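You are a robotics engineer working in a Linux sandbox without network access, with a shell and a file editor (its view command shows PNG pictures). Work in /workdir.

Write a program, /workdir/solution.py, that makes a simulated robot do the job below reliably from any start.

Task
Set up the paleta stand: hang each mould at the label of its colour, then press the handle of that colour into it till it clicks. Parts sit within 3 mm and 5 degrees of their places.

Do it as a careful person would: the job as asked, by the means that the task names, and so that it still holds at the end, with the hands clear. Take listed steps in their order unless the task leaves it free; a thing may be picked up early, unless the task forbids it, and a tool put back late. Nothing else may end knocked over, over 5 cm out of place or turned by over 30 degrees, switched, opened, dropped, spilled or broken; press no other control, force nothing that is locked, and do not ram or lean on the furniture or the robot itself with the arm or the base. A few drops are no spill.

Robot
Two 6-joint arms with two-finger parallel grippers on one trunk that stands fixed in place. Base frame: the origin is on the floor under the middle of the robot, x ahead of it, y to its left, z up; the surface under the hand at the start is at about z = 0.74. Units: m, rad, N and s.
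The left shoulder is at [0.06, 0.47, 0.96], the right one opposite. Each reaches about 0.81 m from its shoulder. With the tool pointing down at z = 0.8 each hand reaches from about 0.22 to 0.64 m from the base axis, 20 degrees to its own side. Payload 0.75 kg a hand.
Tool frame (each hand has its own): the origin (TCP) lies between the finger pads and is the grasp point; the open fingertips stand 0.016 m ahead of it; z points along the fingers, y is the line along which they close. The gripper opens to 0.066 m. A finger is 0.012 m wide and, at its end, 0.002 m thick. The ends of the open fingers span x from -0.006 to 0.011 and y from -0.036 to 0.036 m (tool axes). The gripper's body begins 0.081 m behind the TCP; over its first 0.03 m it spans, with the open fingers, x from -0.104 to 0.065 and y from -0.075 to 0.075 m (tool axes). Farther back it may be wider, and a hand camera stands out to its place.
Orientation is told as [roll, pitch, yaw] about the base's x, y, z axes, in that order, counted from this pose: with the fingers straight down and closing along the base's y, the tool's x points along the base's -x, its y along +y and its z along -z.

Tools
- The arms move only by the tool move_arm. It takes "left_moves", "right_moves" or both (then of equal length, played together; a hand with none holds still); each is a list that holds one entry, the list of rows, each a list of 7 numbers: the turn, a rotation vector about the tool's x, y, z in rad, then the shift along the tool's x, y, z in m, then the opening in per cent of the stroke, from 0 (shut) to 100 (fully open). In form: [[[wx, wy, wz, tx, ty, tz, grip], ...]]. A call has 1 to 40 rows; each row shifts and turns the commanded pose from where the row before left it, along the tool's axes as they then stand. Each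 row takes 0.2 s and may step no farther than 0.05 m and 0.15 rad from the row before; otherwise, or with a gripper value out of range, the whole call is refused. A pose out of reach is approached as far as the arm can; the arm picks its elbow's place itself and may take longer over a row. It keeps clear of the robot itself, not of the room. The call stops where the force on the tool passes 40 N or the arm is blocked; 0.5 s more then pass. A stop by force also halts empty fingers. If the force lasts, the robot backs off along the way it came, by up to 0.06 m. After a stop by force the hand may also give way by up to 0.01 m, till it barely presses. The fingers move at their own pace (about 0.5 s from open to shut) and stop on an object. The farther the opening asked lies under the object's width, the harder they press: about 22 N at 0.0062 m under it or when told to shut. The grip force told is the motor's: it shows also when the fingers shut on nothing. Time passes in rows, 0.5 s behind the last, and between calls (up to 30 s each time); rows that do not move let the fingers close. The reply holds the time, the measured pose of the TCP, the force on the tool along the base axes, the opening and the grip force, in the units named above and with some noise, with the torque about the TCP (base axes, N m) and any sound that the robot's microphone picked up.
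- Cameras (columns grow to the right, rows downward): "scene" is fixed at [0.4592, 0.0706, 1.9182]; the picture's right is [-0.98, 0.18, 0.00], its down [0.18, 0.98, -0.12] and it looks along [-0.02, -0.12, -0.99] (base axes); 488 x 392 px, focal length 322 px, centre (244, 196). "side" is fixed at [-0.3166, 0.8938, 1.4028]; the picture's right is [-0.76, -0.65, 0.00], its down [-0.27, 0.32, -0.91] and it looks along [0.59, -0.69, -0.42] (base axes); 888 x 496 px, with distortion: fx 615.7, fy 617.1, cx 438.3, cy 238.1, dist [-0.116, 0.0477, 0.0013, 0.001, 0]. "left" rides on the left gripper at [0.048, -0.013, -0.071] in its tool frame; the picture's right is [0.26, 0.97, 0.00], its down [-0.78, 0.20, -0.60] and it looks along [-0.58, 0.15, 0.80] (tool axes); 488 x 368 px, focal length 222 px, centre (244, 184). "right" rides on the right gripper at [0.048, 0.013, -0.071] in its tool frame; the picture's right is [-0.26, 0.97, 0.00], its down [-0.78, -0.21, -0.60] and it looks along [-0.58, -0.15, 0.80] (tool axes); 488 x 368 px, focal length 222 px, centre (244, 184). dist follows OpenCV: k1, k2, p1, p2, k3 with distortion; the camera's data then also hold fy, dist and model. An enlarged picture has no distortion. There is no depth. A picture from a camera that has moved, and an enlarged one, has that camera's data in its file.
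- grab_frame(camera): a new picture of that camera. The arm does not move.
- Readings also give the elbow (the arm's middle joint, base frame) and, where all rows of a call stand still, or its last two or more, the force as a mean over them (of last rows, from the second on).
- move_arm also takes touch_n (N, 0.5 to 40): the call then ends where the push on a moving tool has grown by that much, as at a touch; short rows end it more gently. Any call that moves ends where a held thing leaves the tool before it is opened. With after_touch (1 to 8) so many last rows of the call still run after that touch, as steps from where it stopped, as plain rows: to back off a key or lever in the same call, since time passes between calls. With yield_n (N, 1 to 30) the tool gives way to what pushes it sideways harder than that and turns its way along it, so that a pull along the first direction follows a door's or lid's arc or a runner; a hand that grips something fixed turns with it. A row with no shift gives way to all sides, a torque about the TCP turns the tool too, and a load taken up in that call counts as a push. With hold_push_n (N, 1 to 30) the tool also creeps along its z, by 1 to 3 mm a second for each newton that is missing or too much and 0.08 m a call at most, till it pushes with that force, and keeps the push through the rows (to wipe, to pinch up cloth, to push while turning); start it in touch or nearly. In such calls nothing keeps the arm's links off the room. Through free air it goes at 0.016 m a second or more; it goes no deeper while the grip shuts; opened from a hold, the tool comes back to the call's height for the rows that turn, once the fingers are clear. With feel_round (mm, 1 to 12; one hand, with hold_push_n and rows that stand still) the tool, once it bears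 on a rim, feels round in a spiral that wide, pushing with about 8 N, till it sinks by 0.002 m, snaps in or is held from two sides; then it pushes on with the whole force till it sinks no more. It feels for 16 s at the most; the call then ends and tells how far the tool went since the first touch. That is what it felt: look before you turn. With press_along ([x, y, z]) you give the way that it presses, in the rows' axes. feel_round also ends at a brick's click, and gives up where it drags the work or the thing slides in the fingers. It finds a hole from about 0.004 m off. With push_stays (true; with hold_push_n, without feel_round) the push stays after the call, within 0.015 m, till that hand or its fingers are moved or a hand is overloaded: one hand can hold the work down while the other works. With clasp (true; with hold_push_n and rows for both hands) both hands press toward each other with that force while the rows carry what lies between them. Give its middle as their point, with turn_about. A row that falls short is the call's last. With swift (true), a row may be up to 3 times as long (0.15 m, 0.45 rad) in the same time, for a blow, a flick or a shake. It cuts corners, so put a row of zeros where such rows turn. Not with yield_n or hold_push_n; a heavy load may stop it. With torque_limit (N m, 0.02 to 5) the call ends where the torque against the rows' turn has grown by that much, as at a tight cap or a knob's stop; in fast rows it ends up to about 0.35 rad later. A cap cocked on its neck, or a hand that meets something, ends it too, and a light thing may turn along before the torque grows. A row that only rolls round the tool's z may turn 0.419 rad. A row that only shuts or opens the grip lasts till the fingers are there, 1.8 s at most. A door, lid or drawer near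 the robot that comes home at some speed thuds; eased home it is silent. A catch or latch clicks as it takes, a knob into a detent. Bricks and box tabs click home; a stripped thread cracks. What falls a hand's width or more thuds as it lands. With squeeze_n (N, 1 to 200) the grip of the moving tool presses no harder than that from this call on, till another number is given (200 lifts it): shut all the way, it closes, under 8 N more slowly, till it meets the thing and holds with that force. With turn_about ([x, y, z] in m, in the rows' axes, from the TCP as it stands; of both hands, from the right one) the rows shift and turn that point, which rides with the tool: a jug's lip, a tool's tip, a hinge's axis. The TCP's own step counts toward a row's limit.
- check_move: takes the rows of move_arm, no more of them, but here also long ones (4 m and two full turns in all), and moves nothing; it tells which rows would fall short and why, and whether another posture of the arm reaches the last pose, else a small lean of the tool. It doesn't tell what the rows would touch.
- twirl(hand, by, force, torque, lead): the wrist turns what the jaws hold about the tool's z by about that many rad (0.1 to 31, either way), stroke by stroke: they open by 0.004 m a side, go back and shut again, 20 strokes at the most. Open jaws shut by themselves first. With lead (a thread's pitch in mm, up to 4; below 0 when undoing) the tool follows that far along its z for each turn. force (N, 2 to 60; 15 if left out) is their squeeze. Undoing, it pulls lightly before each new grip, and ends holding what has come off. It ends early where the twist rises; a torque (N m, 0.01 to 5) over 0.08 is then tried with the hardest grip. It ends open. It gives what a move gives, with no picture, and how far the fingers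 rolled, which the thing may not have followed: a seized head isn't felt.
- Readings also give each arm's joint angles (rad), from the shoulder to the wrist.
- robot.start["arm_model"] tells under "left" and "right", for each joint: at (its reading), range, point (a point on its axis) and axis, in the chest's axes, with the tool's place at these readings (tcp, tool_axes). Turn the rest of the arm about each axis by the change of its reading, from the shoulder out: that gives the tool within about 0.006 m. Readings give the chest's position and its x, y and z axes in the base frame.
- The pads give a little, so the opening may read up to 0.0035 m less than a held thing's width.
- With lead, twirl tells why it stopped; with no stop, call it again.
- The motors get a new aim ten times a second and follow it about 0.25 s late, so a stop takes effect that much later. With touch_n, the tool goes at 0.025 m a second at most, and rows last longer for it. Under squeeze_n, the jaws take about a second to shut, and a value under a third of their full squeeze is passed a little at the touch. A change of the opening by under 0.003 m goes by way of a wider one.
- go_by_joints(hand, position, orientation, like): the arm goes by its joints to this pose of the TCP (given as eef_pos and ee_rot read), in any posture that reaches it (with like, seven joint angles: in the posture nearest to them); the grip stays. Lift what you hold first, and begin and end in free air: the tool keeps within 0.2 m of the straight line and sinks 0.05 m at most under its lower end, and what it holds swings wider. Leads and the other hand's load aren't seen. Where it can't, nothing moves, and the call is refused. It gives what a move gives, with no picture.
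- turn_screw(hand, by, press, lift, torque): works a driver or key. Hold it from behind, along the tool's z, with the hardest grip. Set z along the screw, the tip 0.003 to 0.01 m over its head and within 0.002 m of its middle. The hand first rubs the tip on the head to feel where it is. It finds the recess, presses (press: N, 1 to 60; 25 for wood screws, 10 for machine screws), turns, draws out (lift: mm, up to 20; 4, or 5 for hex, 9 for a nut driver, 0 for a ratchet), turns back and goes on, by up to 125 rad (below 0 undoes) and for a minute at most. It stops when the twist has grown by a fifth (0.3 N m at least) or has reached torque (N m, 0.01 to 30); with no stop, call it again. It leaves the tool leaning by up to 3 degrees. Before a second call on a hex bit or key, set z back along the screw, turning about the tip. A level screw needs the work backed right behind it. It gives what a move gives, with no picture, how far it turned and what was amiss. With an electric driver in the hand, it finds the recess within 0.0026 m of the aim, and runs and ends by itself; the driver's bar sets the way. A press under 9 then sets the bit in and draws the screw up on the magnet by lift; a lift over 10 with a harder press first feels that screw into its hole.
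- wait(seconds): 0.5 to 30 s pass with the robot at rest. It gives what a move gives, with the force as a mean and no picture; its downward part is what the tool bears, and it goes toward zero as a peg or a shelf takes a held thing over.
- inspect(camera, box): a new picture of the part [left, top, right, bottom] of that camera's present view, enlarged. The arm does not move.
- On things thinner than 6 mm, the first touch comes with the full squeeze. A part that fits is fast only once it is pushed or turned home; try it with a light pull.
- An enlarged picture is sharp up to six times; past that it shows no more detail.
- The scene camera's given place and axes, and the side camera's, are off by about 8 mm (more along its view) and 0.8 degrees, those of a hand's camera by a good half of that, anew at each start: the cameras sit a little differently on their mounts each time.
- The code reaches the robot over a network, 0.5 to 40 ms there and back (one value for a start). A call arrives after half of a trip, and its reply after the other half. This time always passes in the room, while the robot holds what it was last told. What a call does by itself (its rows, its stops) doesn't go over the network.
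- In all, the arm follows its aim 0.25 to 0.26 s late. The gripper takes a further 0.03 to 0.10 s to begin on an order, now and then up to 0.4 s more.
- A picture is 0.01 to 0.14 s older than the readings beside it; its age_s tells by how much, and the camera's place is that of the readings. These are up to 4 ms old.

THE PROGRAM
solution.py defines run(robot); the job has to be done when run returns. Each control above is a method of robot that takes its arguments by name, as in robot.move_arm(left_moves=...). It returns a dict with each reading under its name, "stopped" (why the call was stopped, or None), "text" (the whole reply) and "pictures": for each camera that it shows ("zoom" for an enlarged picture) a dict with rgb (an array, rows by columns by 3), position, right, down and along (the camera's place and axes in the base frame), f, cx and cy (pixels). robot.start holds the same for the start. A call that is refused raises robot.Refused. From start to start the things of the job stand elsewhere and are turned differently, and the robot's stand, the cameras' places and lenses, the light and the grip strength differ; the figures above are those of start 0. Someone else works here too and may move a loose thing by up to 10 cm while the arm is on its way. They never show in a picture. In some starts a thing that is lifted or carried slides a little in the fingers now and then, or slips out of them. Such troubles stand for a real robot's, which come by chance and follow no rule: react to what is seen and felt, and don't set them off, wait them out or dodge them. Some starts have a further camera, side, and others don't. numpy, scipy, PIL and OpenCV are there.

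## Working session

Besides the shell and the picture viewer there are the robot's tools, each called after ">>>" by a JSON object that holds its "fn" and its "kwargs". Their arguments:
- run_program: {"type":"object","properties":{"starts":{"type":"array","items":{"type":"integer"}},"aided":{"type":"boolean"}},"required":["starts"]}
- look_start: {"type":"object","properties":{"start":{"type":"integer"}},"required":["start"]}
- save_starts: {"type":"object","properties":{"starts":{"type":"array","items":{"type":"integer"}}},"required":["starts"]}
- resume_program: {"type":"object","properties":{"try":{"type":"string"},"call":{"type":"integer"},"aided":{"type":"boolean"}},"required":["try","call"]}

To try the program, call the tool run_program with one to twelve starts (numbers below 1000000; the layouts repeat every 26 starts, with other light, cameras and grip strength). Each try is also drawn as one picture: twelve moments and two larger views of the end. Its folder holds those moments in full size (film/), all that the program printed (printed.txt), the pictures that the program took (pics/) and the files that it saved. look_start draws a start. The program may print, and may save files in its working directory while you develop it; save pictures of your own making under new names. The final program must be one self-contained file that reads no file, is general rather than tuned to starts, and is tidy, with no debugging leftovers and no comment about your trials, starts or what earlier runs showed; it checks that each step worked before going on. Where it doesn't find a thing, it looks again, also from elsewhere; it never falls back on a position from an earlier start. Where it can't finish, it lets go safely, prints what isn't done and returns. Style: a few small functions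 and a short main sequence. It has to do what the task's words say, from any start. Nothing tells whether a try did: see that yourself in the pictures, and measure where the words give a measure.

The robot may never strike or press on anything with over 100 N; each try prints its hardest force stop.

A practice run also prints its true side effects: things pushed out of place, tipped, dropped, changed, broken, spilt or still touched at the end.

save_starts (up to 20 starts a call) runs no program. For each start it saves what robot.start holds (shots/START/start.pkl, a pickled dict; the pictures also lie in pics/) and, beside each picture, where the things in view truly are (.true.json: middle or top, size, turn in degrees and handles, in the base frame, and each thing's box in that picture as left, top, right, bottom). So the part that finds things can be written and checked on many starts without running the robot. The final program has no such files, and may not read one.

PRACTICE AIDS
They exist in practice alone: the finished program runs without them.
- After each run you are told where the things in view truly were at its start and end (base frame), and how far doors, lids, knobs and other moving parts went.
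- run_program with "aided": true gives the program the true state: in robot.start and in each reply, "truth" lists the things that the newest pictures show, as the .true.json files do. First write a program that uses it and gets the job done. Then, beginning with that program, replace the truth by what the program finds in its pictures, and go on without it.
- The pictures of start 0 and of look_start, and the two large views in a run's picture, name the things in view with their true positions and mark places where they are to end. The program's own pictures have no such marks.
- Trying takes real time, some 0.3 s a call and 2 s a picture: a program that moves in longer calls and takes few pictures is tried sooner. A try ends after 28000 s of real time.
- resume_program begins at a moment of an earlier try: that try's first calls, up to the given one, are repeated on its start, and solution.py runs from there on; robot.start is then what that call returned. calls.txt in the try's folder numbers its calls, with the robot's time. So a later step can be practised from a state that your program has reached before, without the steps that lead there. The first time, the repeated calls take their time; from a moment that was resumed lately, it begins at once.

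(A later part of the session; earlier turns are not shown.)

```bash
cd /workdir/dev; cat a_geom.py b_shapes.py c_fit.py
```

```text
import collections
import functools
import itertools

import cv2
import numpy as np
from scipy.spatial import ConvexHull
from scipy.spatial.transform import Rotation

inv, norm, rad = np.linalg.inv, np.linalg.norm, np.radians
MM = 0.001
X, Y, Z = np.eye(3)
TABLE = 0.74
COLOURS = ("green", "pink", "yellow", "white")


# ---------------------------------------------------------------- poses

def shift(*p):
    pose = np.eye(4)
    pose[:3, 3] = p
    return pose


def turn(vector):
    pose = np.eye(4)
    pose[:3, :3] = cv2.Rodrigues(np.asarray(vector, float))[0]
    return pose


def frame(x, y, z, origin):
    pose = np.eye(4)
    pose[:3] = np.column_stack([x, y, z, origin])
    return pose


def apply(pose, points):
    return points @ np.swapaxes(pose[..., :3, :3], -1, -2) + pose[..., None, :3, 3].reshape(
        pose.shape[:-2] + (1,) * (np.ndim(points) > 1) + (3,))


def unit(v):
    return v / np.maximum(norm(v, axis=-1, keepdims=True), 1e-12)


def gap(a, b):
    """Turn and shift, along the base axes, that lead from pose a to pose b."""
    return np.r_[Rotation.from_matrix(b[:3, :3] @ a[:3, :3].T).as_rotvec(), b[:3, 3] - a[:3, 3]]


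def nudged(pose, step):
    """The pose turned about its own origin and shifted, along the base axes."""
    out = turn(step[:3]) @ pose
    out[:3, 3] = pose[:3, 3] + step[3:]
    return out


def lever(pivot, point):
    """The matrix that turns a turn and shift at pivot into the same motion at point."""
    return np.block([[np.eye(3), np.zeros((3, 3))], [np.cross(np.eye(3), point - pivot).T, np.eye(3)]])


def spread(degrees, millimetres, axes=np.eye(4), point=None):
    """The covariance of turns and shifts of these sizes about and along the axes of a pose, felt at a point."""
    root = np.kron(np.eye(2), axes[:3, :3]) * np.r_[np.ones(3) * rad(degrees), np.ones(3) * MM * millimetres]
    root = root if point is None else lever(axes[:3, 3], point) @ root
    return root @ root.T


# ---------------------------------------------------------------- shapes

def ring(z, half_x, half_y, radius=0.0, x=0.0, y=0.0):
    """Outline of a level rectangle with round corners; sizes in mm, points in m."""
    points = []
    for k, (sx, sy) in enumerate(((1, 1), (-1, 1), (-1, -1), (1, -1))):
        for a in rad(90 * k + np.arange(0, 91, 30)) if radius else [0]:
            points.append([x + sx * (half_x - radius) + radius * np.cos(a),
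                           y + sy * (half_y - radius) + radius * np.sin(a), z])
    return np.array(points) * MM


def loft(*rings):
    return np.vstack([ring(*r) for r in rings])


def block(x0, x1, y0, y1, z0, z1):
    return np.array([[x, y, z] for x in (x0, x1) for y in (y0, y1) for z in (z0, z1)]) * MM


class Shape:
    """Convex solids and level outlines (points, colour), with points spread along all their edges."""

    def __init__(self, solids, outlines=(), spacing=3 * MM):
        self.planes, edges = [], []
        for points in solids:
            hull = ConvexHull(points)
            self.planes.append(np.unique(hull.equations.round(6), axis=0))
            for face, others in enumerate(hull.neighbors):
                for k, other in enumerate(others):
                    n1, n2 = hull.equations[[face, other], :3]
                    if face < other and n1 @ n2 < 0.99999:
                        edges.append((*points[np.delete(hull.simplices[face], k)], n1, n2, unit(n1 + n2), -1))
        for tag, (points, _) in enumerate(outlines):
            for a, b in zip(points, np.roll(points, -1, axis=0)):
                edges.append((a, b, Z, Z, unit(np.cross(b - a, Z)), tag))
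        rows = []
        for a, b, n1, n2, outward, tag in edges:
            count = int(np.ceil(norm(b - a) / spacing))
            rows += [[*(a + (b - a) * (i + 0.5) / count), *unit(b - a), *n1, *n2, *outward,
                      norm(b - a) / count / spacing, tag] for i in range(count)]
        rows = np.array(rows)
        touched = sum((rows[:, :3] @ p[:, :3].T + p[:, 3]).max(1) < 0.1 * MM for p in self.planes)
        rows = rows[touched < 2]
        self.points, self.tangent, self.n1, self.n2, self.outward = np.split(rows[:, :15], 5, axis=1)
        self.weight, self.tag = rows[:, 15], rows[:, 16].astype(int)
        self.solids, self.outlines, self.corners = solids, outlines, np.vstack(solids)
        self.centre = (self.corners.min(0) + self.corners.max(0)) / 2
        self.radius = norm(self.corners - self.centre, axis=1).max()
        self.boxes = [((p.max(0) + p.min(0)) / 2, (p.max(0) - p.min(0)) / 2) for p in [self.corners, *solids]]

    def first_hit(self, eye, points, grow=0.0):
        """Where the rays from eye first meet the shape: 1 is at the points, inf is never."""
        first = np.full(len(points), np.inf)
        for planes in self.planes:
            slope = (points - eye) @ planes[:, :3].T
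            t = -(planes[:, :3] @ eye + planes[:, 3] - grow) / np.where(slope == 0, 1e-12, slope)
            enter, leave = np.where(slope < 0, t, 0).max(1), np.where(slope >= 0, t, np.inf).min(1)
            first = np.where(enter < leave, np.minimum(first, enter), first)
        return first

    def distance(self, points, far=0.06):
        """Each point's distance from the boxes round the solids, below 0 inside; exact up to far."""
        middle, half = self.boxes[0]
        beyond = abs(points - middle) - half
        distance = np.maximum(np.maximum(beyond[..., 0], beyond[..., 1]), beyond[..., 2])
        near = distance < far
        beyond = np.array([abs(points[near] - middle) - half for middle, half in self.boxes[1:]])
        distance[near] = (norm(np.maximum(beyond, 0), axis=2) + np.minimum(beyond.max(2), 0)).min(0)
        return distance


def skin(solid, spacing):
    """Points spread over the faces of a convex solid, about that far apart."""
    shares = np.array([[i, j, 24 - i - j] for i in range(25) for j in range(25 - i)]) / 24
    points = np.vstack([solid, *(shares @ solid[ConvexHull(solid).simplices])])
    kept, away = [], np.full(len(points), np.inf)
    while away.max() > spacing * 0.7:
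        corner = away[:len(solid)].max() > spacing * 0.35
        kept.append(points[(away[:len(solid)] if corner else away).argmax()])
        away = np.minimum(away, norm(points - kept[-1], axis=1))
    return np.array(kept)


# ---------------------------------------------------------------- the things of the job, in mm

SLOTS = dict(zip(COLOURS, (-105, -35, 35, 105)))
STAND_TOP, COLLAR = 78, 22

MOULD = Shape([loft((0, 28, 15.5, 4.5), (-COLLAR, 28, 15.5, 4.5)), loft((-21, 24.05, 11.55, 4.5), (-88, 21, 8.3, 4.9))],
              [(ring(0, 24.7, 13, 4), None)])
HANDLE = Shape([loft((3, 28, 15.5, 4.8), (0, 28, 15.5, 4.8)),
                loft((1, 24.6, 12.55, 6), (-4.3, 24.6, 12.55, 6), (-5.9, 23.4, 11.1, 5)),
                loft((-5, 7, 2.15, 1.7), (-60, 7, 2.15, 1.7), (-66, 4, 1.4, 1.2)),
                loft((2, 8.55, 4.2, 3), (20.05, 8.55, 4.2, 3)),
                loft((20, 8.55, 4.2, 3), (30, 12, 4.7, 4), (43, 12, 4.7, 4), (47, 9, 3.7, 3))], spacing=2.5 * MM)
STAND = Shape([block(-150, 150, -45, 30, STAND_TOP - 2.5, STAND_TOP), block(-150, 150, -45, 45, 0, 2.5),
               block(-150, -148, -44, 29, 3, STAND_TOP - 3), block(148, 150, -44, 29, 3, STAND_TOP - 3)],
              [(ring(STAND_TOP, 25, 12.2, 4, x), None) for x in SLOTS.values()]
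              + [(ring(STAND_TOP, 28, 10, 0, x, -30.3), colour) for colour, x in SLOTS.items()], 4 * MM)
HOLDER = Shape([block(-100, 100, -75, 75, 0, 10), block(-85, 85, 22, 62, 10.2, 80), block(-85, 85, -62, -22, 10.2, 80)],
               [(ring(10, 99.8, 74.8), "teal")], 5 * MM)
BOARD = Shape([block(-145, 145, -70, 70, 0, 10)], [(ring(10, 144.8, 69.8), "teal")], 5 * MM)
LEAFLET = Shape([block(-210, 210, 0, 297, -3, 0)], spacing=10 * MM)
LEAFLET_LEAN = rad(63)

FINGERTIP = np.array([3.3, 0, 16]) * MM
FINGER = [loft((15.9, 4.9, 0.77, 0, 3.35, 0.89), (-30, 17.7, 8.7, 0, -0.3, 13.3)),
          loft((-29, 17.5, 8.5, 0, 0, 13), (-48, 27, 11, 0, 0, 16.5), (-71, 22, 11, 0, 0, 17))]
GRIPPER_BODY = [block(-22, 22, -75, 75, -99, -71), block(-32, 32, -50, 50, -99, -81), block(30, 65, -27, 27, -90, -66),
                block(-122, -40, -26, 26, -138, -90), block(-43, 25, -25, 25, -135, -83)]
FINGERS = [Shape([solid * [1, side, 1] for solid in FINGER]) for side in (1, -1)]


# ---------------------------------------------------------------- seeing

def ramp(value, low, high):
    return np.clip((value - low) / (high - low), 0, 1)


class View:
    """A picture, its camera's pose, and the things (shape, pose) that may hide others in it."""

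    def __init__(self, picture, pose=None, hiders=()):
        self.pose = camera_pose(picture) if pose is None else pose
        self.f, self.centre = picture["f"], np.array([picture["cx"], picture["cy"]]) - 0.5
        self.rgb = cv2.GaussianBlur(picture["rgb"].astype(np.float32) / 255, (0, 0), 0.7)
        self.size = np.array(self.rgb.shape[1::-1])
        self.hiders, self.masks = list(hiders), {}

    def mask(self, colour):
        """How much each pixel looks like that colour, from 0 to 1."""
        if colour not in self.masks:
            h, s, v = cv2.split(cv2.cvtColor(self.rgb, cv2.COLOR_RGB2HSV))

            def hue(middle, half, soft):
                return ramp(abs((h - middle + 180) % 360 - 180), half + soft, half)

            self.masks[colour] = {
                "green": lambda: hue(108, 22, 14) * ramp(s, 0.2, 0.35) * ramp(v, 0.06, 0.12),
                "pink": lambda: hue(336, 22, 14) * ramp(s, 0.12, 0.22) * ramp(v, 0.1, 0.18),
                "yellow": lambda: hue(50, 8, 5) * ramp(s + (h - 45) * 0.004, 0.52, 0.64) * ramp(v, 0.12, 0.2),
                "white": lambda: ramp(s, 0.3, 0.17) * ramp(v, 0.22, 0.34) * (1 - self.mask("teal")),
                "teal": lambda: hue(165, 30, 18) * ramp(s, 0.09, 0.16) * ramp(v, 0.1, 0.18),
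                "black": lambda: ramp(v, 0.36, 0.24),
            }[colour]().astype(np.float32)
        return self.masks[colour]

    def project(self, points):
        local = apply(inv(self.pose), points)
        return local[..., :2] / np.maximum(local[..., 2:], 1e-4) * self.f + self.centre

    def inside(self, pixels, margin=2):
        return ((pixels > margin) & (pixels < self.size - 1 - margin)).all(-1)

    def on_level(self, pixels, z):
        """Where the rays through these pixels meet the level plane at height z."""
        local = (np.asarray(pixels, float) - self.centre) / self.f
        ray = local @ self.pose[:3, :2].T + self.pose[:3, 2]
        return self.pose[:3, 3] + ray * (z - self.pose[2, 3]) / ray[..., 2:]

    def hidden(self, points, grow=1 * MM):
        hidden, eye = np.zeros(len(points), bool), self.pose[:3, 3]
        rays = unit(points - eye)
        for shape, pose in self.hiders:
            near = norm(np.cross(rays, apply(pose, shape.centre) - eye), axis=1) < shape.radius + grow
            if near.any():
                back = inv(pose)
                hidden[near] |= shape.first_hit(apply(back, eye), apply(back, points[near]), grow) < 0.995
        return hidden


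def camera_pose(picture):
    return frame(*(picture[k] for k in ("right", "down", "along", "position")))


def sample(image, pixels):
    pixels = pixels.astype(np.float32)
    return cv2.remap(image, pixels[..., 0], pixels[..., 1], cv2.INTER_LINEAR, borderMode=cv2.BORDER_REPLICATE)


def visible_edges(view, shape, pose):
    """Which edge points show in the view, a sideways step from each, and which of them are silhouette."""
    eye = apply(inv(pose), view.pose[:3, 3])
    ray = unit(shape.points - eye)
    f1, f2 = (shape.n1 * ray).sum(1), (shape.n2 * ray).sum(1)
    rim = f1 * f2 < 0
    crease = (np.maximum(f1, f2) < -0.15) & (((shape.n1 * shape.n2).sum(1) < 0.3) | (shape.tag >= 0))
    index = np.flatnonzero(rim | crease)
    side = np.cross(ray[index], shape.tangent[index])
    slant = norm(side, axis=1)
    side = unit(side) * np.sign((side * shape.outward[index]).sum(1))[:, None]
    points = shape.points[index]
    world = apply(pose, points)
    keep = (shape.first_hit(eye, points, -0.3 * MM) > 1) & view.inside(view.project(world)) & (slant > 0.25)
    keep[keep] = ~view.hidden(world[keep])
    index, side = index[keep], side[keep]
    outer = rim[index] & np.isinf(shape.first_hit(eye, points[keep] + side * 1.2 * MM))
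    return index, side, outer, shape.weight[index] * slant[keep]


def edge_marks(view, pixels, normal, tints, reach):
    """The four plainest edges across each of these outline pixels: how far off, and how far to be trusted.

    An edge at which the pixel's own colour ends is trusted most.
    """
    steps = np.arange(-reach - 3, reach + 4)
    line = pixels[:, None] + normal[:, None] * steps[:, None]
    rgb = np.sqrt(sample(view.rgb, line) + 0.02)
    slope = norm(rgb[:, 2:] - rgb[:, :-2], axis=2)
    trust = np.full((len(pixels), len(steps) - 6), 0.5)
    for tint in set(tints) - {None}:
        own = sample(view.mask(tint), line[tints == tint])
        inner, outer = (own[:, :-6] + own[:, 1:-5]) / 2, (own[:, 5:-1] + own[:, 6:]) / 2
        trust[tints == tint] = np.maximum(inner - outer, 0.15 + 0.35 * inner if tint == "white" else 0.15 * inner)
    before, here, after = slope[:, 1:-3], slope[:, 2:-2], slope[:, 3:-1]
    trust *= (here >= before) * (here > after) * ramp(here, 0.015, 0.08) * view.inside(line[:, 3:-3], 1)
    offsets = steps[3:-3] + 0.5 * (after - before) / np.maximum(2 * here - before - after, 1e-6)
    best = np.argsort(-trust * (0.3 + here) * np.exp(-(steps[3:-3] / reach) ** 2), axis=1)[:, :4]
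    return np.clip(np.take_along_axis(offsets, best, 1), -reach, reach), np.take_along_axis(trust, best, 1)


def outline(view, shape, pose, colour, reach):
    """For each visible edge point: how a turn and shift of the shape move it sideways in the picture,
    the edges that lie near it there, its weight, and whether an edge has to show there."""
    index, side, outer, weight = visible_edges(view, shape, pose)
    if not len(index):
        return np.zeros((0, 6)), np.zeros((0, 4)), np.zeros((0, 4)), weight, outer
    points = apply(pose, shape.points[index])
    pixels, ahead, beside = (view.project(points + step @ pose[:3, :3].T * MM) for step in (0 * side, shape.tangent[index], side))
    normal = unit(ahead - pixels)[:, ::-1] * [1, -1]
    normal *= np.sign(((beside - pixels) * normal).sum(1))[:, None]
    due = outer | (shape.tag[index] >= 0)
    tints = np.where(due, np.array([tint for _, tint in shape.outlines] + [colour], object)[shape.tag[index]], None)
    local = apply(inv(view.pose), points)
    pull = np.c_[normal, -(normal * local[:, :2]).sum(1) / local[:, 2]] * view.f / local[:, 2:] @ view.pose[:3, :3].T
    slope = np.c_[np.cross(points - apply(pose, shape.centre), pull), pull]
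    return slope, *edge_marks(view, pixels, normal, tints, reach), weight, due


Fit = collections.namedtuple("Fit", "pose doubt found due")


def fit(view, shape, colour, guess, doubt, starts=60):
    """Moves the shape onto its edges in the view, from many starts within the covariance doubt round the guess.

    Gives the pose, the doubt that is left, how much outline was found, and how much should be visible.
    """
    centre, stiff = shift(*shape.centre), inv(doubt)
    scatter = np.random.default_rng(0).standard_normal((starts, 6)) @ np.linalg.cholesky(doubt).T
    middle = guess @ centre
    unsure = norm(np.std(scatter, axis=0) * np.repeat([shape.radius / 2, 1], 3))
    reach = int(np.clip(2 * unsure * view.f / norm(middle[:3, 3] - view.pose[:3, 3]), 16, 45))
    for reach, count, blurs in ((reach, starts, (5, 3.5, 2.5, 1.7, 1.2)), (8, starts // 4, (3, 2, 1.4, 1)), (4, 1, (1.3, 1, 0.8))):
        slope, offsets, trust, weight, due = outline(view, shape, middle @ inv(centre), colour, reach)
        back, steps = gap(middle, guess @ centre), scatter[:max(count, 1)]
        size = np.sqrt(np.square(steps @ slope.T).sum(1) / (len(slope) + 1) + 1e-9)
        steps = steps * (np.linspace(0, 0.55 * reach, len(steps)) / size).clip(0, 4)[:, None]
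        for blur in blurs:
            near = trust * np.exp(-0.5 * ((offsets - (steps @ slope.T)[..., None]) / blur) ** 2)
            target, best = (near ** 2 * offsets).sum(2) / ((near ** 2).sum(2) + 1e-12), near.max(2)
            weighed = slope.T * (best * weight)[:, None] / (1 + blur ** 2)
            left = inv(weighed @ slope + stiff)
            steps = (left @ (weighed @ target[..., None] + (stiff @ back)[:, None]))[..., 0]
        k = (best @ weight - 0.12 * (((steps - back) @ stiff) * (steps - back)).sum(1)).argmax()
        middle = nudged(middle, steps[k])
    found = ((trust > 0.04) & (abs(offsets - (slope @ steps[k])[:, None]) < 1.5)).any(1)
    return Fit(middle @ inv(centre), left[k], weight @ (found & due), weight @ due)
```

```bash
cd /workdir/dev; cat d_kin.py e_plan.py
```

```text
# ---------------------------------------------------------------- kinematics

SHOULDER = {"left": np.array([0.06, 0.47, 0.96]), "right": np.array([0.06, -0.47, 0.96])}
KINK, UPPER, FOREARM, HAND = 0.05955, 0.3, 0.3, 0.1997
AXES = (2, 1, 1, 2, 1, 2)
LINKS = ((0, 0, 0), (0, 0, 0), (KINK, 0, UPPER), (0, 0, FOREARM), (0, 0, 0), (0, 0, 0))
LIMITS = np.array([[-2.95, -1.7, 0.36, -2.95, -1.73, -2.95], [2.95, 1.13, 3.0, 2.95, 2.1, 2.95]])
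SENSE = {"left": np.array([-1, 1, 1, -1, 1, -1]), "right": np.ones(6)}
FINGERS_DOWN = np.diag([-1.0, 1.0, -1.0])
OPEN = 0.066
SAG = np.array([0, 56, 15, 100, 50, 0])
FRICTION, LOADED_FRICTION = np.array([2.7, 12, 7, 2, 4, 2]), np.array([0, 20, 0, 60, 0, 0])


def spin(axis, angle):
    """Poses that turn about the x, y or z axis (0, 1, 2) by these angles."""
    i, j = (axis + 1) % 3, (axis + 2) % 3
    poses = np.tile(np.eye(4), np.shape(angle) + (1, 1))
    poses[..., i, i] = poses[..., j, j] = np.cos(angle)
    poses[..., j, i], poses[..., i, j] = np.sin(angle), -np.sin(angle)
    return poses


def chain(side, joints):
    """The frame of each joint, then that of the tool."""
    frames = [shift(*SHOULDER[side])]
    for k, (axis, link) in enumerate(zip(AXES, LINKS)):
        frames.append(frames[-1] @ shift(*link) @ spin(axis, joints[..., k]))
    return frames[1:] + [frames[-1] @ shift(0, 0, HAND)]


def jacobian(side, joints, point):
    """Turn and shift of a point that rides on the tool, for a turn of each joint."""
    frames = chain(side, joints)
    return np.array([np.r_[f[:3, a], np.cross(f[:3, a], point - f[:3, 3])] for f, a in zip(frames, AXES)]).T


def postures(side, poses):
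    """The joint angles for these tool poses, with the wrist bent one way and the other; nan if out of reach."""
    wrist = poses[..., :3, 3] - HAND * poses[..., :3, 2] - SHOULDER[side]
    upper, kink = np.hypot(KINK, UPPER), np.arctan2(KINK, UPPER)
    cosine = ((wrist ** 2).sum(-1) - upper ** 2 - FOREARM ** 2) / (2 * upper * FOREARM)
    bend = np.arccos(np.where(abs(cosine) <= 1, cosine, np.nan))
    lean = np.arctan2(norm(wrist[..., :2], axis=-1), wrist[..., 2])
    q1, q3 = np.arctan2(wrist[..., 1], wrist[..., 0]), bend + kink
    q2 = lean - np.arctan2(FOREARM * np.sin(bend), upper + FOREARM * cosine) - kink
    w = spin(1, -q2 - q3) @ spin(2, -q1) @ poses
    return np.stack([np.stack([q1, q2, q3, np.arctan2(s * w[..., 1, 2], s * w[..., 0, 2]),
                               s * np.arccos(np.clip(w[..., 2, 2], -1, 1)),
                               np.arctan2(s * w[..., 2, 1], -s * w[..., 2, 0])], -1) for s in (1, -1)])


def slack(side, joints, way):
    """How far from their aims weight and friction leave the joints, when they have turned this way (1 or -1)."""
    frames = chain(side, joints)
    weight = frames[-1][:3, 3] - 0.11 * frames[-1][:3, 2]
    lever = -jacobian(side, joints, weight)[5]
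    return (lever * SAG - way * (FRICTION + abs(lever) * LOADED_FRICTION)) * 0.001


def miss(a, b):
    """One number for how far apart two poses are, in metres."""
    return norm(gap(a, b) * [0.05, 0.05, 0.05, 1, 1, 0.7])


class Trouble(Exception):
    """A step did not go as it should."""


class Arm:
    """One arm. Its offsets (of the six joints, then of its base) turn what it reads into where it truly is."""

    def __init__(self, robot, side):
        self.robot, self.side, self.opening = robot, side, OPEN
        self.offsets, self.way, self.bias = np.zeros(9), np.ones(6), np.zeros((2, 6))
        self.load = self.grip = self.aim = None
        self.read(robot.start)
        self.looked_from = self.joints
        self.told_mount = self.mount = inv(self.tool()) @ camera_pose(robot.start["pictures"][side])

    def told(self, name):
        return np.array(self.reply[f"{self.side}_{name}"])

    def read(self, reply):
        self.reply = reply
        coarse = self.told("joint angles")[[0, 1, 3, 4, 5, 6]] * SENSE[self.side]
        axes = Rotation.from_euler("xyz", self.told("ee_rot")).as_matrix() @ FINGERS_DOWN
        fine = min(postures(self.side, frame(*axes.T, self.told("eef_pos"))), key=lambda joints: norm(joints - coarse))
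        self.joints = fine if abs(fine - coarse).max() < 0.05 else coarse

    def picture(self):
        return self.robot.grab_frame(camera=self.side)["pictures"][self.side]

    def frames(self, joints):
        return [shift(*self.offsets[6:]) @ f for f in chain(self.side, joints + self.offsets[:6])]

    def tool(self):
        return self.frames(self.joints)[-1]

    def camera(self):
        return self.tool() @ self.mount

    def fingers(self, tool):
        return [(shape, tool @ shift(*Y * side * self.told("opening") / 2)) for shape, side in zip(FINGERS, (1, -1))]

    def motion(self, point):
        """How a change of the offsets moves a point that rides on the tool."""
        return np.c_[jacobian(self.side, self.joints + self.offsets[:6], point - self.offsets[6:]), np.eye(6)[:, 3:]]

    def correct(self, step):
        self.offsets += step

    def solve(self, poses):
        """Joint readings for these tool poses, with the wrist bent one way and the other; nan if there are none."""
        joints = postures(self.side, shift(*-self.offsets[6:]) @ poses) - self.offsets[:6]
        joints[~((joints > LIMITS[0]) & (joints < LIMITS[1])).all(-1)] = np.nan
        return joints

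    def sync(self, joints):
        """Goes to joints close by, which makes the commanded pose known."""
        pose = chain(self.side, joints)[-1]
        self.read(self.robot.go_by_joints(
            hand=self.side, position=pose[:3, 3].tolist(), like=np.insert(joints * SENSE[self.side], 2, 0).tolist(),
            orientation=Rotation.from_matrix(pose[:3, :3] @ FINGERS_DOWN).as_euler("xyz").tolist()))
        self.aim = joints

    def rows(self, aim):
        """The rows that take the joints' aims straight to these."""
        for count in itertools.count(1 + int(abs(aim - self.aim).max() / 0.2)):
            poses = chain(self.side, np.linspace(self.aim, aim, count + 1))[-1]
            steps = np.array([gap(np.eye(4), step) for step in inv(poses[:-1]) @ poses[1:]])
            if norm(steps[:, :3], axis=1).max() < 0.149 and norm(steps[:, 3:], axis=1).max() < 0.049:
                self.aim = aim
                return [[*step, 100 * self.opening / OPEN] for step in steps.tolist()]

    def send(self, aims, **options):
        """Moves the joints' aims through these."""
        rows = [row for aim in aims for row in self.rows(aim)]
        for first in range(0, len(rows), 40):
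            self.read(self.robot.move_arm(**{f"{self.side}_moves": [rows[first:first + 40]]}, **options))
            if self.reply["stopped"]:
                self.aim = self.joints
                raise Trouble(f"the {self.side} arm was stopped: {self.reply['stopped']}")
            if "as far as the arm can" in self.reply["text"]:
                self.sync(self.joints - slack(self.side, self.joints, 0))
                raise Trouble(f"the {self.side} arm fell short")

    def set_opening(self, opening):
        self.opening = min(opening, OPEN)
        self.send([self.aim])

    def follow(self, path, **options):
        """Moves the joints through a path, aiming past it by what weight and friction will take."""
        aims, last = [], self.joints
        for joints in path:
            self.way = np.where(abs(joints - last) > 0.0015, np.sign(joints - last), self.way)
            bias = np.where(self.way > 0, *self.bias)
            aims.append(joints - slack(self.side, joints, self.way) - bias)
            last = joints
        self.send(aims, **options)

    def line(self, goal, step=0.015):
        """Joint readings along the straight way to this tool pose."""
        start = self.tool()
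        whole = gap(start, goal)
        count = 1 + int(max(norm(whole[:3]) / 0.1, norm(whole[3:]) / step))
        poses = np.array([nudged(start, whole * (k + 1) / count) for k in range(count)])
        path = self.solve(poses)[int(self.joints[4] + self.offsets[4] < 0)]
        if not abs(np.diff([self.joints, *path], axis=0)).max() < 0.8:
            raise Trouble(f"the {self.side} arm has no straight way")
        return path

    def glide(self, goal, within=np.inf, tries=4):
        """Goes straight to a tool pose, and corrects till it is within that distance of it."""
        for _ in range(tries):
            path = self.line(goal)
            self.follow(path)
            self.bias += 0.7 * np.clip(self.joints - path[-1], -0.012, 0.012) * [self.way > 0, self.way < 0]
            if miss(self.tool(), goal) < within:
                return


# ---------------------------------------------------------------- planning

def hand_points():
    """Points on the shut gripper, the way each goes as it opens, and the room each needs."""
    finger = np.vstack([skin(FINGER[0], 7 * MM), skin(FINGER[1], 18 * MM)])
    body = np.vstack([skin(solid, 32 * MM) for solid in GRIPPER_BODY])
    points = np.vstack([finger, finger * [1, -1, 1], body])
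    opens = np.outer(np.repeat([0.5, -0.5, 0], [len(finger), len(finger), len(body)]), Y)
    return points, opens, 0.05 * norm(points - FINGERTIP, axis=1)


HAND_POINTS, HAND_OPENS, HAND_ROOM = hand_points()
LOAD_POINTS = {shape: np.vstack([skin(solid, 12 * MM) for solid in shape.solids]) for shape in (MOULD, HANDLE)}


def distance(points, obstacles):
    return np.min([shape.distance(apply(inv(pose), points)) for shape, pose in obstacles], axis=0)


def room(arm, joints, opening, obstacles, load=None):
    """How far the hand, the forearm and a load (points in the tool's frame) stay clear, for each row of joints."""
    frames = arm.frames(joints)
    elbow, wrist, tool = frames[2][:, None, :3, 3], frames[3][:, None, :3, 3], frames[-1]
    spine = [wrist + (elbow - wrist) * share for share in np.arange(0, 1, 0.12)]
    spine += [wrist + tool[:, None, :3, 2] * along for along in (0.03, 0.06)]
    parts = [apply(tool, HAND_POINTS + HAND_OPENS * np.reshape(opening, (-1, 1, 1))), *spine]
    needed = [HAND_ROOM, [0.047] * len(spine)]
    if load is not None:
        parts.append(apply(tool, load))
        needed.append(np.zeros(len(load)))
    return (distance(np.concatenate(parts, axis=1), obstacles) - np.concatenate(needed)).min(1)


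def grasps(pinches):
    """Tool poses in a part's frame that pinch it, with the width between the fingers and a mark for each."""
    rows = []
    for point, across, width, mark, bites in pinches:
        ahead = Z if across is not Z else X
        for angle, flip, bite in itertools.product(rad(np.arange(-180, 180, 7.5)), (1, -1), bites):
            along = -ahead * np.cos(angle) + np.cross(across, ahead) * np.sin(angle)
            pose = frame(np.cross(flip * across, along), flip * across, along, np.array(point) * MM)
            rows.append((pose @ shift(*(Z * bite * MM - FINGERTIP)), width * MM, mark + 0.25 * min(bite, 9)))
    return [np.array(column) for column in zip(*rows)]


def own_room(shape, poses, widths):
    """How far the open hand stays clear of the part that it is about to pinch."""
    points = HAND_POINTS + HAND_OPENS * np.minimum(widths + 10 * MM, OPEN)[:, None, None]
    backed = [shape.distance(apply(poses @ shift(0, 0, -back), points)) - HAND_ROOM / 2 for back in (0, 0.012, 0.025)]
    return np.min(backed, axis=(0, 2))


def usable_grasps(shape, pinches):
    poses, widths, marks = grasps(pinches)
    keep = own_room(shape, poses, widths) > 1.5 * MM
    return poses[keep], widths[keep], marks[keep]


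GRASPS = {
    MOULD: usable_grasps(MOULD, [((0, 0, -11), X, 56, 0, (0, 3, 6, 9)), ((0, 0, -11), Y, 31, 0, (6,)),
                                 ((15, 0, -11), Y, 31, 0, (6,)), ((-15, 0, -11), Y, 31, 0, (6,)),
                                 ((0, 0, -50), X, 48, -1, (3,)), ((0, 0, -50), Y, 23, -1, (3,))]),
    HANDLE: usable_grasps(HANDLE, [((0, 0, 36), X, 24, 0, (3, 5, 7, 10)), ((0, 0, 35), Y, 9.4, 0, (5, 10)),
                                   ((0, 0, -26), X, 14, -1.5, (6,)), ((0, 0, -26), Y, 4.3, -2, (6,)),
                                   ((0, 0, 0), X, 56, -2.5, (3,)), ((0, 0, 0), Y, 31, -3, (3,)),
                                   ((19, 0, -1.5), Z, 9, -3, (4,)), ((-19, 0, -1.5), Z, 9, -3, (4,))]),
}


def lying(shape, axis, degrees):
    """The shape's pose when it lies on the table under the origin, tipped about its x or y axis."""
    pose = turn(axis * rad(degrees))
    return shift(*-apply(pose, shape.centre)[:2], TABLE - apply(pose, shape.corners)[:, 2].min()) @ pose


HALF_TURN = turn(Z * np.pi)
RESTS = {MOULD: [lying(MOULD, X, 83.8), lying(MOULD, Y, 84)], HANDLE: [lying(HANDLE, X, 78), lying(HANDLE, X, 105)]}
BACK, OVER_SEAT = 0.04, 0.08


def strokes(tools, lift):
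    """For each tool pose: backed off along the fingers, half that, the pose itself, half lifted and lifted."""
    return np.stack([tools @ shift(0, 0, -BACK), tools @ shift(0, 0, -BACK / 2), tools,
                     shift(0, 0, lift / 2) @ tools, shift(0, 0, lift) @ tools], axis=1)


def rate(arm, tools, openings, lift, obstacles):
    """A mark for how safely the arm works at each of these tool poses (-inf: not at all), and its joints there."""
    joints = arm.solve(strokes(tools, lift))
    with np.errstate(invalid="ignore"):
        wrist = abs(joints[..., 4]).min(2)
        spare = np.minimum(joints - LIMITS[0] - [0, 0, 0.2, 0, 0, 0], LIMITS[1] - joints).min((2, 3))
        marks = 8 * np.minimum(wrist - 0.5, 0) + 12 * np.minimum(spare - 0.25, 0)
        marks[~((wrist > 0.25) & (spare > 0.04) & (abs(np.diff(joints, axis=2)).max((2, 3)) < 0.7))] = -np.inf
    bend, each = marks.argmax(0), np.arange(len(tools))
    marks, joints = marks[bend, each], joints[bend, each]
    clear = np.full(len(tools), 5 * MM)
    for k in (2, 0, 1, 3, 4):
        able = np.isfinite(marks) & (clear > 1.5 * MM)
        if able.any():
            clear[able] = np.minimum(clear[able], room(arm, joints[able, k], openings[able], obstacles))
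    return np.where(clear > 1.5 * MM, marks + 0.7 * (clear / MM - 5), -np.inf), joints


def free_lift(part, obstacles):
    """How high the part has to be lifted to be free of all else."""
    points = apply(part.pose, LOAD_POINTS[part.shape])
    return next((h for h in (0.035, 0.06, 0.08) if distance(points + Z * h, obstacles).min() > 0.012), 0.1)


def rate_pick(arm, poses, grasps, widths, lift, obstacles):
    return rate(arm, poses @ grasps, np.minimum(widths + 9 * MM, OPEN), lift, obstacles)[0]


def rate_seat(arm, seat, grasps, widths, obstacles):
    """The mark of each grasp for putting a part on its seat, and the better of the seat's two ways round."""
    marks = []
    for pose in (seat, seat @ HALF_TURN):
        tools = pose @ grasps
        slant, sight = np.arccos(-tools[:, 2, 2]), np.arccos(-(tools @ arm.mount)[:, 2, 2])
        marks.append(rate(arm, tools, widths + 6 * MM, OVER_SEAT, obstacles)[0] - slant - 3 * np.maximum(sight - 0.9, 0))
    return np.max(marks, 0), np.array([seat, seat @ HALF_TURN])[np.argmax(marks, 0)]


def seat_marks(arms, world, part):
    """For each arm, the mark of each of the part's grasps at its seat."""
    poses, widths, marks = GRASPS[part.shape]
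    by_top = apply(poses, FINGERTIP)[:, 2] > (-0.022 if part.shape is MOULD else 0.02)
    return {arm: np.where(by_top, marks, -np.inf) + rate_seat(arm, world.seat(part), poses, widths, world.obstacles(part))[0]
            for arm in arms}


def rest_places(world, part, at_seat, count=40):
    """Free places to lay the part down, with marks for taking it from there to its seat."""
    poses, widths, _ = GRASPS[part.shape]
    obstacles, chance = world.obstacles(part), world.chance
    spots = chance.uniform([world.front, -0.55, -np.pi], [0.65, 0.45, np.pi], (6000, 3))
    places = spin(2, spots[:, 2]) @ np.array(RESTS[part.shape])[chance.choice(2, len(spots), p=[0.75, 0.25])]
    places[:, :2, 3] += spots[:, :2]
    points = apply(places, LOAD_POINTS[part.shape][::3])
    points[..., 2] = TABLE + 0.015
    places = places[(distance(points, obstacles[1:]).min(1) > 0.018) & world.on_table(points, 0.02).all(1)]
    marks = np.full(len(places), -30.0)
    for arm, seat_mark in at_seat.items():
        if np.isfinite(seat_mark).any():
            odds = np.exp((seat_mark - seat_mark.max()) / 2)
            for _ in range(3):
                k = chance.choice(len(odds), len(places), p=odds / odds.sum())
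                marks = np.maximum(marks, seat_mark[k] + rate_pick(arm, places, poses[k], widths[k], 0.035, obstacles))
    return places, marks


def best_rest(arm, world, part, places, onward, grasps, widths, marks, tries=1500):
    """The best pairing found of a grasp with a place to lay the part down: mark, grasp's number, place."""
    odds, place_odds = (np.exp((m - m.max()) / 2) + 1e-4 * np.isfinite(m) for m in (marks, onward))
    k, n = (world.chance.choice(len(p), tries, p=p / p.sum()) for p in (odds, place_odds))
    poses = np.where(world.chance.random((tries, 1, 1)) < 0.5, places[n], places[n] @ HALF_TURN)
    total = marks[k] + onward[n] + rate(arm, poses @ grasps[k], widths[k] + 6 * MM, 0.035, world.obstacles(part))[0]
    return total.max(), k[total.argmax()], poses[total.argmax()]


def plan(arms, world, part):
    """The best way to take the part toward its seat: mark, arm, grasp, width, and where to put the part."""
    poses, widths, marks = GRASPS[part.shape]
    obstacles, at_seat, ways = world.obstacles(part), seat_marks(arms, world, part), []
    at_pick = {arm: rate_pick(arm, part.pose, poses, widths, free_lift(part, obstacles), obstacles) for arm in arms}
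    for arm in arms:
        total = at_pick[arm] + at_seat[arm]
        ways.append((total.max(), arm, poses[total.argmax()], widths[total.argmax()], None))
    if max(way[0] for way in ways) < -4:
        places, onward = rest_places(world, part, at_seat)
        for arm in arms:
            if np.isfinite(at_pick[arm]).any():
                mark, k, place = best_rest(arm, world, part, places, onward, poses, widths, at_pick[arm] + marks)
                ways.append((mark - 6, arm, poses[k], widths[k], place))
    return max(ways, key=lambda way: way[0])
```

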